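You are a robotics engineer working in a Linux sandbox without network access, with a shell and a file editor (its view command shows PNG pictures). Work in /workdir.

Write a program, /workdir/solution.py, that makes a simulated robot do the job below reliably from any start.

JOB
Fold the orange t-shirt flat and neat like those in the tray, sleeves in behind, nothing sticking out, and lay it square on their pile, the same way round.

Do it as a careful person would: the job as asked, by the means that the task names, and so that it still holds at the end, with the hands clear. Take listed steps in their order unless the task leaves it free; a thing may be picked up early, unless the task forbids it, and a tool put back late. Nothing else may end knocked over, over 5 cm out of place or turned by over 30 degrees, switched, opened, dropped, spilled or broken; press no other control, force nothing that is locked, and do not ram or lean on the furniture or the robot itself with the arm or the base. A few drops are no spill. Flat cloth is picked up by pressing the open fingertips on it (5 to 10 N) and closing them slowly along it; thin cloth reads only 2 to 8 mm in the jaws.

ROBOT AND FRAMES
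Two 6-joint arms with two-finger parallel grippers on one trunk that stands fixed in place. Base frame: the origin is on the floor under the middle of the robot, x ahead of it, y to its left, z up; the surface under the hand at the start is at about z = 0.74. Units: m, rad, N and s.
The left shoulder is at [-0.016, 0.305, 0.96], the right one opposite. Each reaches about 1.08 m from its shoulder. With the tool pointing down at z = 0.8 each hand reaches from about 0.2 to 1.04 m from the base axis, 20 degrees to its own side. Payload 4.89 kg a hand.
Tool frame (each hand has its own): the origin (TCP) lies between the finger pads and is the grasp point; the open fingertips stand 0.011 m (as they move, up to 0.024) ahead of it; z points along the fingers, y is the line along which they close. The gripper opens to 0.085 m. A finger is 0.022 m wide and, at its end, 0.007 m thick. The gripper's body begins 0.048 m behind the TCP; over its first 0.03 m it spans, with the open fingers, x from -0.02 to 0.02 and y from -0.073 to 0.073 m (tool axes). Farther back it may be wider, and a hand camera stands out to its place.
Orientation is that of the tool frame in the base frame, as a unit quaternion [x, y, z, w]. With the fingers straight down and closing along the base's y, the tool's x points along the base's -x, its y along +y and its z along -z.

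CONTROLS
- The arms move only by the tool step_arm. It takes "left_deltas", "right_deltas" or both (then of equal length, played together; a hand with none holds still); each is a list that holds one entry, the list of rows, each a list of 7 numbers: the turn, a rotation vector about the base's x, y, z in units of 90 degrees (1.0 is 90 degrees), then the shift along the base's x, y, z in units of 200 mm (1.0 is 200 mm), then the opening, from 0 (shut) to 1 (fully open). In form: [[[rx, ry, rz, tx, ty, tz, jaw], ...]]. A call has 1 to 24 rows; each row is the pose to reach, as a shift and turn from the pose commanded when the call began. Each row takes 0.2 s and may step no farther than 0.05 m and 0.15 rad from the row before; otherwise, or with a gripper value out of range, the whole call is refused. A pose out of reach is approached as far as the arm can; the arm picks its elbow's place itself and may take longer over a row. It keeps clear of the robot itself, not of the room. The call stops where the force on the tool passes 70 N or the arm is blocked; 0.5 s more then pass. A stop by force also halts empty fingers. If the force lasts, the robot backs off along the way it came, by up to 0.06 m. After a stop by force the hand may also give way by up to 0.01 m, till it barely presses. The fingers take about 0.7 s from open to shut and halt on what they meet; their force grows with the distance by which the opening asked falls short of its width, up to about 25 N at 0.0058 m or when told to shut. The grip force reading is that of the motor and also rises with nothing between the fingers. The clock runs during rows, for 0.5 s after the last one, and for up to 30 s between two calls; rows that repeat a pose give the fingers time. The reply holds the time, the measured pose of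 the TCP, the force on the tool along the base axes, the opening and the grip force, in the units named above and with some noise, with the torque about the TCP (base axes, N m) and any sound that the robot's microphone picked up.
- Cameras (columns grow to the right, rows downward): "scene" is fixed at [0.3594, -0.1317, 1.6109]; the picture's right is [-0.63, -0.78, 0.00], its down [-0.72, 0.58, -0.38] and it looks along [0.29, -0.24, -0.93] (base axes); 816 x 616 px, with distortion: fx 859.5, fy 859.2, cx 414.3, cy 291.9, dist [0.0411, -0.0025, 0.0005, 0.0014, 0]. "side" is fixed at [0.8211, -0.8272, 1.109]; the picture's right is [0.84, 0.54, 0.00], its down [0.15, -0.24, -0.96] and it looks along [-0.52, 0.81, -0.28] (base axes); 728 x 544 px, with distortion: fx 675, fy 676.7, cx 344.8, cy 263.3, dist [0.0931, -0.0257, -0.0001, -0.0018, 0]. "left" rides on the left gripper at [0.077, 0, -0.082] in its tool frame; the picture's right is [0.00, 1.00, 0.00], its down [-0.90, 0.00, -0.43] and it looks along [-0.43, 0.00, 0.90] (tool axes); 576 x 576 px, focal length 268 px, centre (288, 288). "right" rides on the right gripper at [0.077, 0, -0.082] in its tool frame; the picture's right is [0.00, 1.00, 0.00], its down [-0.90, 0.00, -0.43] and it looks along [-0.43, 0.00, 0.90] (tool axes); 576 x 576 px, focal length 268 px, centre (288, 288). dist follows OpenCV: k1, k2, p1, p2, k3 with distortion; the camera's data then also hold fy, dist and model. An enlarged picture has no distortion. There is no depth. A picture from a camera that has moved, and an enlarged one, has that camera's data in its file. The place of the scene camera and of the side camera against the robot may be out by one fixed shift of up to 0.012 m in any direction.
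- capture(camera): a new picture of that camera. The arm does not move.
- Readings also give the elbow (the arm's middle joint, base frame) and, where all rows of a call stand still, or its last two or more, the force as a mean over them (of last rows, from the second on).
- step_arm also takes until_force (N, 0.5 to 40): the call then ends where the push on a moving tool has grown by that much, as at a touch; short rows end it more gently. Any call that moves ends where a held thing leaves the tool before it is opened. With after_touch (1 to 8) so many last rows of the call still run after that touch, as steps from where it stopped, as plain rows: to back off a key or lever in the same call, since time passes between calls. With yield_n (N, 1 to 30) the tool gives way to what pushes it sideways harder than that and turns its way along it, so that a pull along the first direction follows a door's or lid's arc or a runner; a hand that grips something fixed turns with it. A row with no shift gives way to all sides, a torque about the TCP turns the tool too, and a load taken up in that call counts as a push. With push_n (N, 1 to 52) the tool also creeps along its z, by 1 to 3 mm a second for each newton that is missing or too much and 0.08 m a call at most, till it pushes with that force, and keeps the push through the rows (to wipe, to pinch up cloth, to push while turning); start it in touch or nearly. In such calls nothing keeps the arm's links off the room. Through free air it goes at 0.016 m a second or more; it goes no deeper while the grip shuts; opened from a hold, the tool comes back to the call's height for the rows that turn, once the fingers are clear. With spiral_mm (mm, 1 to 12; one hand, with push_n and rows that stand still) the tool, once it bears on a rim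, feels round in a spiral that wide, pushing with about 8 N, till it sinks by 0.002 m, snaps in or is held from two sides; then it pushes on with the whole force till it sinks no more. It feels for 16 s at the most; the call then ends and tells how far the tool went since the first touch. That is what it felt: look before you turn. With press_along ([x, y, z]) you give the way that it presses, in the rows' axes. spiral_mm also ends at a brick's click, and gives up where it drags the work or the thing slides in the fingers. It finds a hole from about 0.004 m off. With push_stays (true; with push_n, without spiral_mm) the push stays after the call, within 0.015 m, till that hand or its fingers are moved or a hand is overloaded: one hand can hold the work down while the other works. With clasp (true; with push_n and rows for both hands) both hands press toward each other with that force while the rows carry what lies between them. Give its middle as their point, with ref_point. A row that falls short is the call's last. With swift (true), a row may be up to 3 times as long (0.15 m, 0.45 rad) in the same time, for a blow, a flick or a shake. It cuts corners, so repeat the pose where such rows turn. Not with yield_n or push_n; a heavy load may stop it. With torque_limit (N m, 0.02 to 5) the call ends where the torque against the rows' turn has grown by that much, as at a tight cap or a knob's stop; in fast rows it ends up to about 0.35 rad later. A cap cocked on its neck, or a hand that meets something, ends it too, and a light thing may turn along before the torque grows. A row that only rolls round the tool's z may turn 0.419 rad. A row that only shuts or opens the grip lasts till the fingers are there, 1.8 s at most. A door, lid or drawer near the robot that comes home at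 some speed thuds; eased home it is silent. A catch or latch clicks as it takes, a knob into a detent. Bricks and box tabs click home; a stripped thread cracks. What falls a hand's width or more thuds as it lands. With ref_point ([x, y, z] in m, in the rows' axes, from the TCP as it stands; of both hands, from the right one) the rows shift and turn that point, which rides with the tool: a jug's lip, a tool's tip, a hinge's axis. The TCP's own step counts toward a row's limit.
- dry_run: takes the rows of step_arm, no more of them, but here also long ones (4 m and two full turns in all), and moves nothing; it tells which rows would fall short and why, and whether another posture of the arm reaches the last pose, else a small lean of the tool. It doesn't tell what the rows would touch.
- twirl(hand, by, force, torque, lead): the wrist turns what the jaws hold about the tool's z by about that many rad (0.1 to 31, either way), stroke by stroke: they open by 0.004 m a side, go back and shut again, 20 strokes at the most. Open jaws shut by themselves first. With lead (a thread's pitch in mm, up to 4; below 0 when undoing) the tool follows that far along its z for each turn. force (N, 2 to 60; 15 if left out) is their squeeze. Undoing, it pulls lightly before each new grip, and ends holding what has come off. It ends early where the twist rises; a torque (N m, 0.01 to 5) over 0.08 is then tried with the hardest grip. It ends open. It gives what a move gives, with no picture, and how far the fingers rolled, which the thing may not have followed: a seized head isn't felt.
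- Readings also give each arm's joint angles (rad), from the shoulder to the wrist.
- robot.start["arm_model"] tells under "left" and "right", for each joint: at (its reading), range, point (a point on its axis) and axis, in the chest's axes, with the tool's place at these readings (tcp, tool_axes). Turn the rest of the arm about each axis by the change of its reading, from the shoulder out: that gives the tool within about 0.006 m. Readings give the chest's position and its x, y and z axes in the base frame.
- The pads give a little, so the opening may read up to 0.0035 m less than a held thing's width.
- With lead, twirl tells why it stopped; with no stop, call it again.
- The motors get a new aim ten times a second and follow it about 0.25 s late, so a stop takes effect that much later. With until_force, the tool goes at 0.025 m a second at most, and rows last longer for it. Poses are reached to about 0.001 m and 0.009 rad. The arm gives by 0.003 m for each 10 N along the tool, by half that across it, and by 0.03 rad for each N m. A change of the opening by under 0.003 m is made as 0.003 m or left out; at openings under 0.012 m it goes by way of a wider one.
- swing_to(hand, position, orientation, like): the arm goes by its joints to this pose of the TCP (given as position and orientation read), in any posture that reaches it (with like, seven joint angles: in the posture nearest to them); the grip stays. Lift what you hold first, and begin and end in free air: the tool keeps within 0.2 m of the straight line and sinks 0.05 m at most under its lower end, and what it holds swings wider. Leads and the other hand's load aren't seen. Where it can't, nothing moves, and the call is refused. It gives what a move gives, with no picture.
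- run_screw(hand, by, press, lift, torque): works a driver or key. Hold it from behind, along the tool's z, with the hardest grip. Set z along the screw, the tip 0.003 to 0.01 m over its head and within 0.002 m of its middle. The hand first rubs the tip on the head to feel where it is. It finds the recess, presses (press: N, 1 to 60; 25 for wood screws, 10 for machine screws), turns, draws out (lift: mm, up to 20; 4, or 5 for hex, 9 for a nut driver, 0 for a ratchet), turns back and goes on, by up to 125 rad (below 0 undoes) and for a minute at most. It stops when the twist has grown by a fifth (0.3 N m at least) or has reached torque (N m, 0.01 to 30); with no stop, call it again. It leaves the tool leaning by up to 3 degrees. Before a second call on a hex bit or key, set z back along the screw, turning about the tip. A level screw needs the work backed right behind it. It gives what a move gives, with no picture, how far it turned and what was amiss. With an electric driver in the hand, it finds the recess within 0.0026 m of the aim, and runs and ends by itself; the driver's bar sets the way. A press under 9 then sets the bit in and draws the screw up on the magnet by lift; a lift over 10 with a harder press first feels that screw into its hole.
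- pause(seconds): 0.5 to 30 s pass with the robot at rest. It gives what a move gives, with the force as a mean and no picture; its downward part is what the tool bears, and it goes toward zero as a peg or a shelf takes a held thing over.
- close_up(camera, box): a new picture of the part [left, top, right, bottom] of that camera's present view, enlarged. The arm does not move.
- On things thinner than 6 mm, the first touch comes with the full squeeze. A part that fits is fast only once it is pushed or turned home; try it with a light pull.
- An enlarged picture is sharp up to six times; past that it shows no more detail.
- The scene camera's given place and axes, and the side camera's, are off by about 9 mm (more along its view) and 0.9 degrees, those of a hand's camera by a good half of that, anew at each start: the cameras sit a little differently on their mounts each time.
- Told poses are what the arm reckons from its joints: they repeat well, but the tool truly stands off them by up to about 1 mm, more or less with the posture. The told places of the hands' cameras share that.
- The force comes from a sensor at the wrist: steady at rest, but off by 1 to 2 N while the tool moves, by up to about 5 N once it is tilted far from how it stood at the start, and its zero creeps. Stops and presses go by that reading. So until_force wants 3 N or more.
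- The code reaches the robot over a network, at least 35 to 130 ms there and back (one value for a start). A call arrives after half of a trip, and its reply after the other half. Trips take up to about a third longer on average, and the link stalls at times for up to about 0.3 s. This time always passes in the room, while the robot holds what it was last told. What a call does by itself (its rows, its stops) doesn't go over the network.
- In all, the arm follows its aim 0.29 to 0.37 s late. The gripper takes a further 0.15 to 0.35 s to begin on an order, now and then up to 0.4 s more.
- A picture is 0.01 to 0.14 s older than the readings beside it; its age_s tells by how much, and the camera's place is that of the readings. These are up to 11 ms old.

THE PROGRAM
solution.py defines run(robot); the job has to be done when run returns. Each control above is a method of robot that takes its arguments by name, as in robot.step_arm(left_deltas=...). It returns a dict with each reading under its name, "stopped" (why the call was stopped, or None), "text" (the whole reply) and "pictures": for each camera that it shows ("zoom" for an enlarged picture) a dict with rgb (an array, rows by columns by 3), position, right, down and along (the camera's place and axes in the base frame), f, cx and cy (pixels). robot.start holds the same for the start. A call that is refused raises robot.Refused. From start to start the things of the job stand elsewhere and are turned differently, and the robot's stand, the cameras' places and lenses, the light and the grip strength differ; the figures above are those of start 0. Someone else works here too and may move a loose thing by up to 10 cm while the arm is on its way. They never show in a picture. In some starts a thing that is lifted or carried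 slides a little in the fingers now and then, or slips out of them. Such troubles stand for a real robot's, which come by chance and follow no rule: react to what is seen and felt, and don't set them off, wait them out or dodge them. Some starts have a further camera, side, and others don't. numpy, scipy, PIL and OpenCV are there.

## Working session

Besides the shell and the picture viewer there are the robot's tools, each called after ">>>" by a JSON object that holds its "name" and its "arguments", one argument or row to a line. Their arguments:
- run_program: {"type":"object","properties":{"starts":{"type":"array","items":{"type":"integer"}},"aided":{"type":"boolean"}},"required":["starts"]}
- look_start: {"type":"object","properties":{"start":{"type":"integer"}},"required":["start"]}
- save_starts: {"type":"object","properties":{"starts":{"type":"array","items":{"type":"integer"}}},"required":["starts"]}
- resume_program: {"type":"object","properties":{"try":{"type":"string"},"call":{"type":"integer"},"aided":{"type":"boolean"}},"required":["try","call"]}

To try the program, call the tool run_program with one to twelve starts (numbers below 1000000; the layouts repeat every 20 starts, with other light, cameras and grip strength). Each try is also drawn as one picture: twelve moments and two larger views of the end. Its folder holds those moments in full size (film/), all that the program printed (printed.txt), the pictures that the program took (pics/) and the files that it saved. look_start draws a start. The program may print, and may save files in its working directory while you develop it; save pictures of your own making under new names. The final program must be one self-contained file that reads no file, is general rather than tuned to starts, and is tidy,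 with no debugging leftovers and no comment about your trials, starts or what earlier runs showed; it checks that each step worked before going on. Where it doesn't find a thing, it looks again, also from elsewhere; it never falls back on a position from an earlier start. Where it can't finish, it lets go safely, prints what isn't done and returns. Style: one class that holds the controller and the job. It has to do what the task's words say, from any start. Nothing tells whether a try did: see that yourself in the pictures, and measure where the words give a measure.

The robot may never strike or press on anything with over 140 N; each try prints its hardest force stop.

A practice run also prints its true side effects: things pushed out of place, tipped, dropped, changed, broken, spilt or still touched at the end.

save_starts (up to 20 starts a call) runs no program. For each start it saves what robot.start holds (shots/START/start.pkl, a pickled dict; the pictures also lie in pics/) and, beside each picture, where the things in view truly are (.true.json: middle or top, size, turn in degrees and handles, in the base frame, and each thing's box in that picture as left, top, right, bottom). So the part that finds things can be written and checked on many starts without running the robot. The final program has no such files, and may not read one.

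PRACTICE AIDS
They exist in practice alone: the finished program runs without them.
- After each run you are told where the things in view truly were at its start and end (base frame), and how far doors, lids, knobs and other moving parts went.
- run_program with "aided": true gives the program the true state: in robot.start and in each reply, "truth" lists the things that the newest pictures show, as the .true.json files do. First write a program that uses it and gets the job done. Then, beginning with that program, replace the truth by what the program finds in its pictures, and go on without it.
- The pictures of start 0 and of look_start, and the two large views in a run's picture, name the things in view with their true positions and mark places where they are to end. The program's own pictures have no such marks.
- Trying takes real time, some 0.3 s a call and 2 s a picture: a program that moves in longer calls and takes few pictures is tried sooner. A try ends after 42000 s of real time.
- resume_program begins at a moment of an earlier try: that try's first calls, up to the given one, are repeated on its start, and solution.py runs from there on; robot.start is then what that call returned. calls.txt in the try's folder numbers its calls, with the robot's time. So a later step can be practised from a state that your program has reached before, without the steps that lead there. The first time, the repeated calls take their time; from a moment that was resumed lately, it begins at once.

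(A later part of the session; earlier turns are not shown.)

```bash
cd /workdir; wc -l src/*.py; ls runs | tail -20
```

```text
  207 src/a_head.py
  298 src/b_motion.py
  313 src/c_vision.py
  226 src/d_spread.py
  293 src/e_fold.py
  140 src/x_base.py
   27 src/x_exp.py
   97 src/z_dev.py
 1601 total
022_start213
022_start216
022_start218
023_start203
024_start200
024_start201
024_start203
028_start301
028_start304
028_start305
028_start307
028_start310
028_start313
028_start314
028_start318
028_start322
028_start334
028_start340
028_start356
029_start208
```

```bash
cd /workdir; cat src/e_fold.py
```

```text
    # ------------------------------------------------------------------ folding in half

    @staticmethod
    def extent(local, axis, at):
        """From where to where the cloth reaches along one axis of a frame, at a place on the other."""
        band = local[abs(local[:, 1 - axis] - at) < 0.004, axis]
        return np.array([band.min(), band.max()]) if len(band) else np.zeros(2)

    def cloth_within(self, view, frame, length):
        """The cloth's points in a frame, with those of a body so long that would hang over the table's edge."""
        body = grid(np.arange(0, length, CELL), np.arange(-0.168, 0.169, CELL))
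        return np.vstack([within(frame, view["points"]), body[sampled(self.edge, placed(frame, body)) < 0.004]])

    def waist_grips(self, view):
        """The grips for folding the shirt in half, by name and side; none unless it lies face up and is flat there."""
        frame = self.print_frame(view, view["cloth"])
        if frame is None:
            return {}
        skew = wrap(view["frame"][2] - frame[2])
        frame = shifted(shifted(frame, EMBLEM, 0, 0.6 * skew * (abs(skew) < 0.1)), -EMBLEM)
        local = self.cloth_within(view, frame, 0.43)
        sides = np.array([self.extent(local, 1, u) * (-1, 1) for u in (0.1, 0.13, 0.16, 0.19, 0.22)])
        ends = np.array([self.extent(local, 0, v) for v in (-0.11, 0, 0.11)])
        if sides.min() < 0.152 or sides[:3].max() > 0.2 or ends[:, 0].max() > 0.055 or ends[:, 1].min() < 0.385:
            return {}
        along, across, _ = GRIPS["waist"]
        return {("waist", side): (shifted(frame, along, side * min(across + 0.005, edge - 0.024)), 0.0)
                for side, edge in zip((-1, 1), sides[2:].min(0))}

    def half_places(self, sense):
        """The frames to end a lay by the waist in, so that the halved shirt can be lifted onto the pile, and their costs."""
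        berth = self.plan_berth()
        cloth = mirrored([(-0.02, 0.06), (-0.02, 0.172), (0.04, 0.2), (0.13, 0.205), (0.22, 0.17), (0.225, 0.06), (0.1, 0.06)])[:, ::-1]
        ends, costs = self.lay_places(2 * GRIPS["waist"][1] + 0.015, 0.24, cloth, sense, [self.tray, (self.tray + berth) / 2, berth])
        room = self.rehearse(self.side_stations(shifted(ends, 0, sense * 0.02, -sense * QUARTER), 0.194, 0.24, berth), None)[0]
        room = np.minimum(room, self.tray_gap(placed(ends[:, None], cloth * (1, -sense)), berth).min(1) + 0.02)
        return ends, np.where(room > 0, costs + 30 * lack(room, 0.025), np.inf)

    def halved(self, view):
        """For a shirt that lies neatly in half: the frame at its fold, how far its shoulder is from that, and its length.  Else None."""
        frame = self.print_frame(view, view["cloth"])
        if frame is None:
            return None
        local, across = within(frame, view["points"]), np.arange(-0.12, 0.13, 0.02)
        fold = np.array([self.extent(local, 0, v)[0] for v in across])
        slope, middle = np.polyfit(across, fold, 1)
        half = shifted(shifted(frame, EMBLEM + 0.04, 0, -slope), middle - EMBLEM - 0.04)
        local = self.cloth_within(view, half, 0.235)
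        length = max(self.extent(local, 0, v)[1] for v in across[1:-1])
        crooked = abs(slope) > 0.1 or np.std(fold - slope * across) > 0.005 or abs(middle - GRIPS["waist"][0]) > 0.022
        if crooked or not 0.222 < length < 0.268 or min(self.extent(local, 1, 0.03) * (-1, 1)) < 0.145:
            return None
        return half, 0.426 - middle, length

    # ------------------------------------------------------------------ the tub

    def tub_way(self, goal):
        """The frames that the tub passes on its way to a goal, keeping to the far side of the table, and the spots that hold it there."""
        corner = joined(np.maximum(self.tub[:2], goal[..., :2]), np.where(goal[..., 1] < self.tub[1], goal[..., 2], self.tub[2]))
        frames = refined(np.array(np.broadcast_arrays(self.tub, corner, goal)), 6)
        return frames, placed(frames, (0.002 - self.tub_size[0] / 2, -0.05))

    def slide_tub(self, goal):
        """Take the tub by its near wall and slide it until it stands at a goal."""
        for _ in range(4):
            self.find_tub()
            if length_of(goal[:2] - self.tub[:2]) < 0.015 and abs(goal[2] - self.tub[2]) < 0.1:
                return
            spots = [dict(xy=xy, yaw=frame[2] + QUARTER, lean=np.zeros(2), speed=0.15) for frame, xy in zip(*self.tub_way(goal))]
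            self.travel("right", dict(spots[0], h=TRANSIT, jaw=0.8, speed=0.5))
            if self.go("right", dict(h=TUB_RIM - 0.035, speed=0.1), until_force=6):
                continue
            self.go("right", dict(jaw=0))
            if self.reading["right_width"] > 0.0005:
                self.go("right", *spots[6::2])
                self.tub = goal
            self.release(["right"])
        raise RuntimeError("the tub could not be slid into place")

    def clear_tub(self):
        """Slide the tub as far to the right as it goes, behind the tray, to free the middle of the table."""
        cloth = self.survey()
        if self.tub is None:
            return True
        self.find_tub()
        others = [patch for patch in patches(self.room < -0.01) if cv2.pointPolygonTest(patch, cells(self.tub[:2]), False) < 0]
        goals = joined(self.tub[:2] + grid(np.arange(0, 0.2, 0.01), np.arange(0, -1.0, -0.03)), 0.0)
        frames, grips = self.tub_way(goals)
        things = points_of(rim_of(cloth | filled(others) | self.tray_mask(0.04)))[::8]
        cost = goals[:, 1] + 5 * lack(box_gap(things, frames[..., None, :], self.tub_size).min((0, 2)), 0.05)
        cost += 30 * lack(sampled(self.edge, frames[..., :2]), min(0.14, sampled(self.edge, self.tub[:2]) - 0.01)).max(0)
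        cost += 20 * lack(0.05, self.reach("right", grips[6:], TUB_RIM)[1]).max(0)
        if goals[cost.argmin(), 1] < self.tray[1] + 0.2 and self.reach("right", grips[0, 0], TUB_RIM)[1] < 0.15:
            if self.tub_home is None:
                self.tub_home = self.tub
            self.slide_tub(goals[cost.argmin()])
        return True

    def return_tub(self):
        if self.tub_home is not None:
            self.survey()
            self.slide_tub(self.tub_home)
        return True

    # ------------------------------------------------------------------ the tray

    def plan_berth(self, cloth=None):
        """Where to slide the tray so that both hands can work over the pile: clear of some cloth, or no farther than need be."""
        home = self.tray if self.tray_home is None else self.tray_home
        distance, turn, slant = grid(np.arange(0, 0.6, 0.015), (-0.36, -0.24, -0.12, 0, 0.12), (-0.08, 0, 0.08)).T
        trays = joined(home[:2] + distance[:, None] * heading(home[2] + QUARTER + turn / 2 + slant), home[2] + turn)
        corners = placed(trays[:, None], rectangle(self.tray_size))
        sides = placed(trays[:, None], [(0, side * (self.tray_size[1] / 2 + 0.04)) for side in (1, -1)])
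        swept = np.linspace(placed(home, rectangle(self.tray_size)), corners, 5)[1:]
        free = np.min([sampled(self.room, swept).min((0, 2)) - 0.01, sampled(self.room, sides).min(1) - 0.06, distance - 0.8 * abs(turn),
                       sampled(self.edge, trays[:, :2]) - min(0.13, sampled(self.edge, home[:2]) - 0.02),
                       self.spare("right", sides, 0.0).min(1) + 0.02], axis=0)
        trays, corners = trays[free >= 0], corners[free >= 0]
        if not len(trays):
            raise RuntimeError("the tray has no room to slide")
        room = self.rehearse(self.side_stations(None, 0.194, 0.24, trays), None)[0]
        cost = corners[:, :, 1].max(1) + 12 * lack(room, 0.018)
        if cloth is not None:
            gaps = [self.tray_gap(cloth[::20], on_the_way[:, None]).min(1) for on_the_way in (trays, (trays + home) / 2)]
            cost += 8 * lack(room, 0.03) + 20 * lack(np.minimum(*gaps), 0.012)
        return trays[cost.argmin()]

    def slide_tray(self, goal):
        """Push the tray with two fingertips until it stands at a goal."""
        for _ in range(4):
            self.find_tray()
            miss, turn = goal[:2] - self.tray[:2], wrap(goal[2] - self.tray[2])
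            side = int(np.round(wrap(bearing(miss) - self.tray[2] - turn / 2) / QUARTER))
            if length_of(miss) < (0.012 if side % 2 else 0.025):
                break
            turn = np.clip(turn, *np.array([-1, 1]) * length_of(miss) / 0.7)
            way, behind = self.tray[2] + side * QUARTER, self.tray_size[side % 2] / 2 + 0.011
            course = way + turn / 2 + np.clip(wrap(bearing(miss) - way - turn / 2), -0.15, 0.15)

            def pushing(share, back, h, speed):
                xy = self.tray[:2] + share * (miss @ heading(course)) * heading(course - (1 - share) * turn / 2)
                yaw = way + share * turn
                return {"right": dict(xy=xy - (behind + back) * heading(yaw), h=h, yaw=yaw, jaw=1.0, lean=np.zeros(2), speed=speed)}

            stations = [pushing(0, 0.025, TRANSIT, 0.5), pushing(0, 0.025, 0.1, 0.24), pushing(0, 0.025, -0.008, 0.1), pushing(0, -0.005, -0.008, 0.06)]
            stations += [pushing(share, 0, -0.008, 0.1) for share in (0.25, 0.5, 0.75, 1)] + [pushing(1, 0.015, -0.008, 0.1), pushing(1, 0.015, TRANSIT, 0.24)]
            room, turns = self.rehearse(stations, None)
            if room < -0.025:
                break
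            stations = self.turned(stations, turns)
            self.travel("right", *(station["right"] for station in stations[:2]))
            if self.move(stations[2:3], until_force=6) and self.at["right"]["h"] > -0.002:
                continue
            self.move(stations[3:])
            self.tray = joined(self.tray[:2] + (miss @ heading(course)) * heading(course), self.tray[2] + turn)
        if length_of(goal[:2] - self.tray[:2]) > 0.04:
            raise RuntimeError("the tray could not be slid into place")

    def return_tray(self):
        if self.tray_home is not None:
            self.slide_tray(self.tray_home)
            self.tray_home = None
        return True

    # ------------------------------------------------------------------ onto the pile

    def side_stations(self, half, shoulder, length, tray):
        """The stations that take a halved shirt by the line of its left side's fold and lay it on the pile.

        The left flap turns under as it is lifted.  The right one lands first, and the rest is brought back
        over it.  Without half, the frame at the shirt's fold, only the stations over the pile are given.
        """
        def line(frame, across):
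            return between(placed(frame, (shoulder, across)), placed(frame, (0.02, across)))

        hold, top = dict(half=shoulder / 2 - 0.007, splay=0.12, twist=dict.fromkeys(HANDS, 0.0)), self.pile_top
        goal = shifted(shifted(shifted(tray, *self.pile), 0.006, 0.002, 0.035), -length / 2)
        over, end = line(goal, 0.1), line(goal, 0.085)
        stations = [abreast(over, hold, top + 0.39, speed=0.3), abreast(over, hold, top + 0.385, speed=0.2, rows=3)]
        stations += [abreast(line(goal, across), hold, top + h, -lean, speed=speed) for across, h, lean, speed in (
            (-0.135, 0.22, 0, 0.2), (-0.097, 0.188, 0, 0.15), (-0.011, 0.111, 0.2, 0.15),
            (0.058, 0.05, 0.4, 0.15), (0.085, 0.022, 0.5, 0.12))] + self.leaving(end, hold, -1, top + 0.022)
        if half is None:
            return stations
        pinch = abreast(line(half, SIDE_FOLD), dict(hold, half=hold["half"] - 0.003), 0.003, jaw=0.5)
        return [{hand: self.levelled(hand, spot) for hand, spot in pinch.items()}, abreast(line(half, SIDE_FOLD - 0.01), hold, 0.08, speed=0.2),
                abreast(line(half, 0), hold, top + 0.39, speed=0.3), abreast((line(half, 0) + over) / 2, hold, top + 0.39, speed=0.3)] + stations

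    def stack(self, view):
        """Slide the tray in, and fold the halved shirt's sides under while laying it on the pile."""
        tries = self.history[-3:].count("side")
        self.history.append("side")
        self.find_pile()
        berth = self.plan_berth(view["points"])
        if self.tray_home is None:
            self.tray_home = self.tray
        self.slide_tray(berth)
        self.find_pile()
        view = self.look(view["cloth"], 0.42, 0.006)
        shape = self.halved(view)
        if shape is None:
            raise RuntimeError("the halved shirt has been disturbed")
        half, shoulder, length = shape
        stations = self.prepared(self.side_stations(half, shoulder - 0.015 * tries, length, self.tray), None)
        self.pinch(stations[0], view, 0.005 - 0.001 * tries)
        self.move(stations[1:5])
        self.check_hold(HANDS)
        self.hanging(0.0)
        self.move(stations[5:])
        self.park()

    def neat_on_pile(self):
        return True

    # ------------------------------------------------------------------ the job

    def get_ready(self):
        """Map the table, feel its height and the pile's, true up the camera, and measure the pile."""
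        cloth = self.survey()
        spots = points_of((self.edge > 0.08) & (self.room > 0.1) & (depth_in(cloth | self.tray_mask(0.0)) < -0.12))
        if not len(spots):
            raise RuntimeError("no bare table was found")
        self.table += self.touch(spots[np.argmin(lack(self.spare("right", spots, 0.0), 0.2) + 0.1 * length_of(spots - self.middle))])
        self.at = {hand: self.spot_of(hand) for hand in HANDS}
        self.pile_top = self.touch(self.tray[:2])
        self.calibrate()
        self.find_pile()
        self.edge = None
        return True

    def advance(self):
        """Do the step that the shirt's state calls for; True once it lies neatly on the pile."""
        if self.tray_home is not None and self.history[-1] == "side":
            if self.neat_on_pile():
                return True
        view = self.look(self.survey())
        self.fit_shirt(view)
        if self.halved(view) and self.history[-3:] != ["side"] * 3:
            self.stack(view)
        elif self.tray_home is not None:
            self.return_tray()
        else:
            self.spread(view)
        return False

    def withdraw(self):
        self.park("right")
        return True

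    def let_go(self, order):
        """Leave the hands empty, with the shirt on the table, and the left arm out of the way."""
        self.sent = {hand: self.measured(hand) for hand in HANDS}
        self.at = {hand: self.spot_of(hand) for hand in HANDS}
        shut = sorted((hand for hand in HANDS if self.at[hand]["jaw"] == 0), key=lambda hand: self.reading[hand + "_width"])
        carrying = [hand for hand in shut if self.at[hand]["h"] > 0.07][-1:]
        if len(shut) > len(carrying):
            self.release([hand for hand in shut if hand not in carrying])
        for hand in carrying:
            self.park(OTHER[hand])
            self.draw_out(hand, *self.lane()[::int(INWARD[hand])], 0.06)
            self.release([hand])
        for hand in order:
            self.park(hand)

    def persist(self, step, tries):
        """Repeat a step, each time with empty hands, until it reports success; False if it never does."""
        troubles = 0
        for _ in range(tries):
            try:
                self.let_go(("right", "left") if troubles in (2, 4) else ("left",))
                if step():
                    return True
                troubles = 0
            except RuntimeError as trouble:
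                self.troubled(trouble)
                troubles += 1
                if troubles > 7:
                    break
        return False

    def troubled(self, trouble):
        print("Trying again:", trouble)

    def run(self):
        ready = self.persist(self.get_ready, 4)
        if ready:
            self.persist(self.clear_tub, 3)
        if not (ready and self.persist(self.advance, 36)):
            print("Not done: the shirt does not lie neatly folded on the pile.")
        for step, failure in ((self.return_tray, "the tray is not back in its place"), (self.return_tub, "the tub is not back in its place"),
                              (self.withdraw, "the hands are not withdrawn")):
            if not self.persist(step, 4):
                print("Not done: %s." % failure)
```

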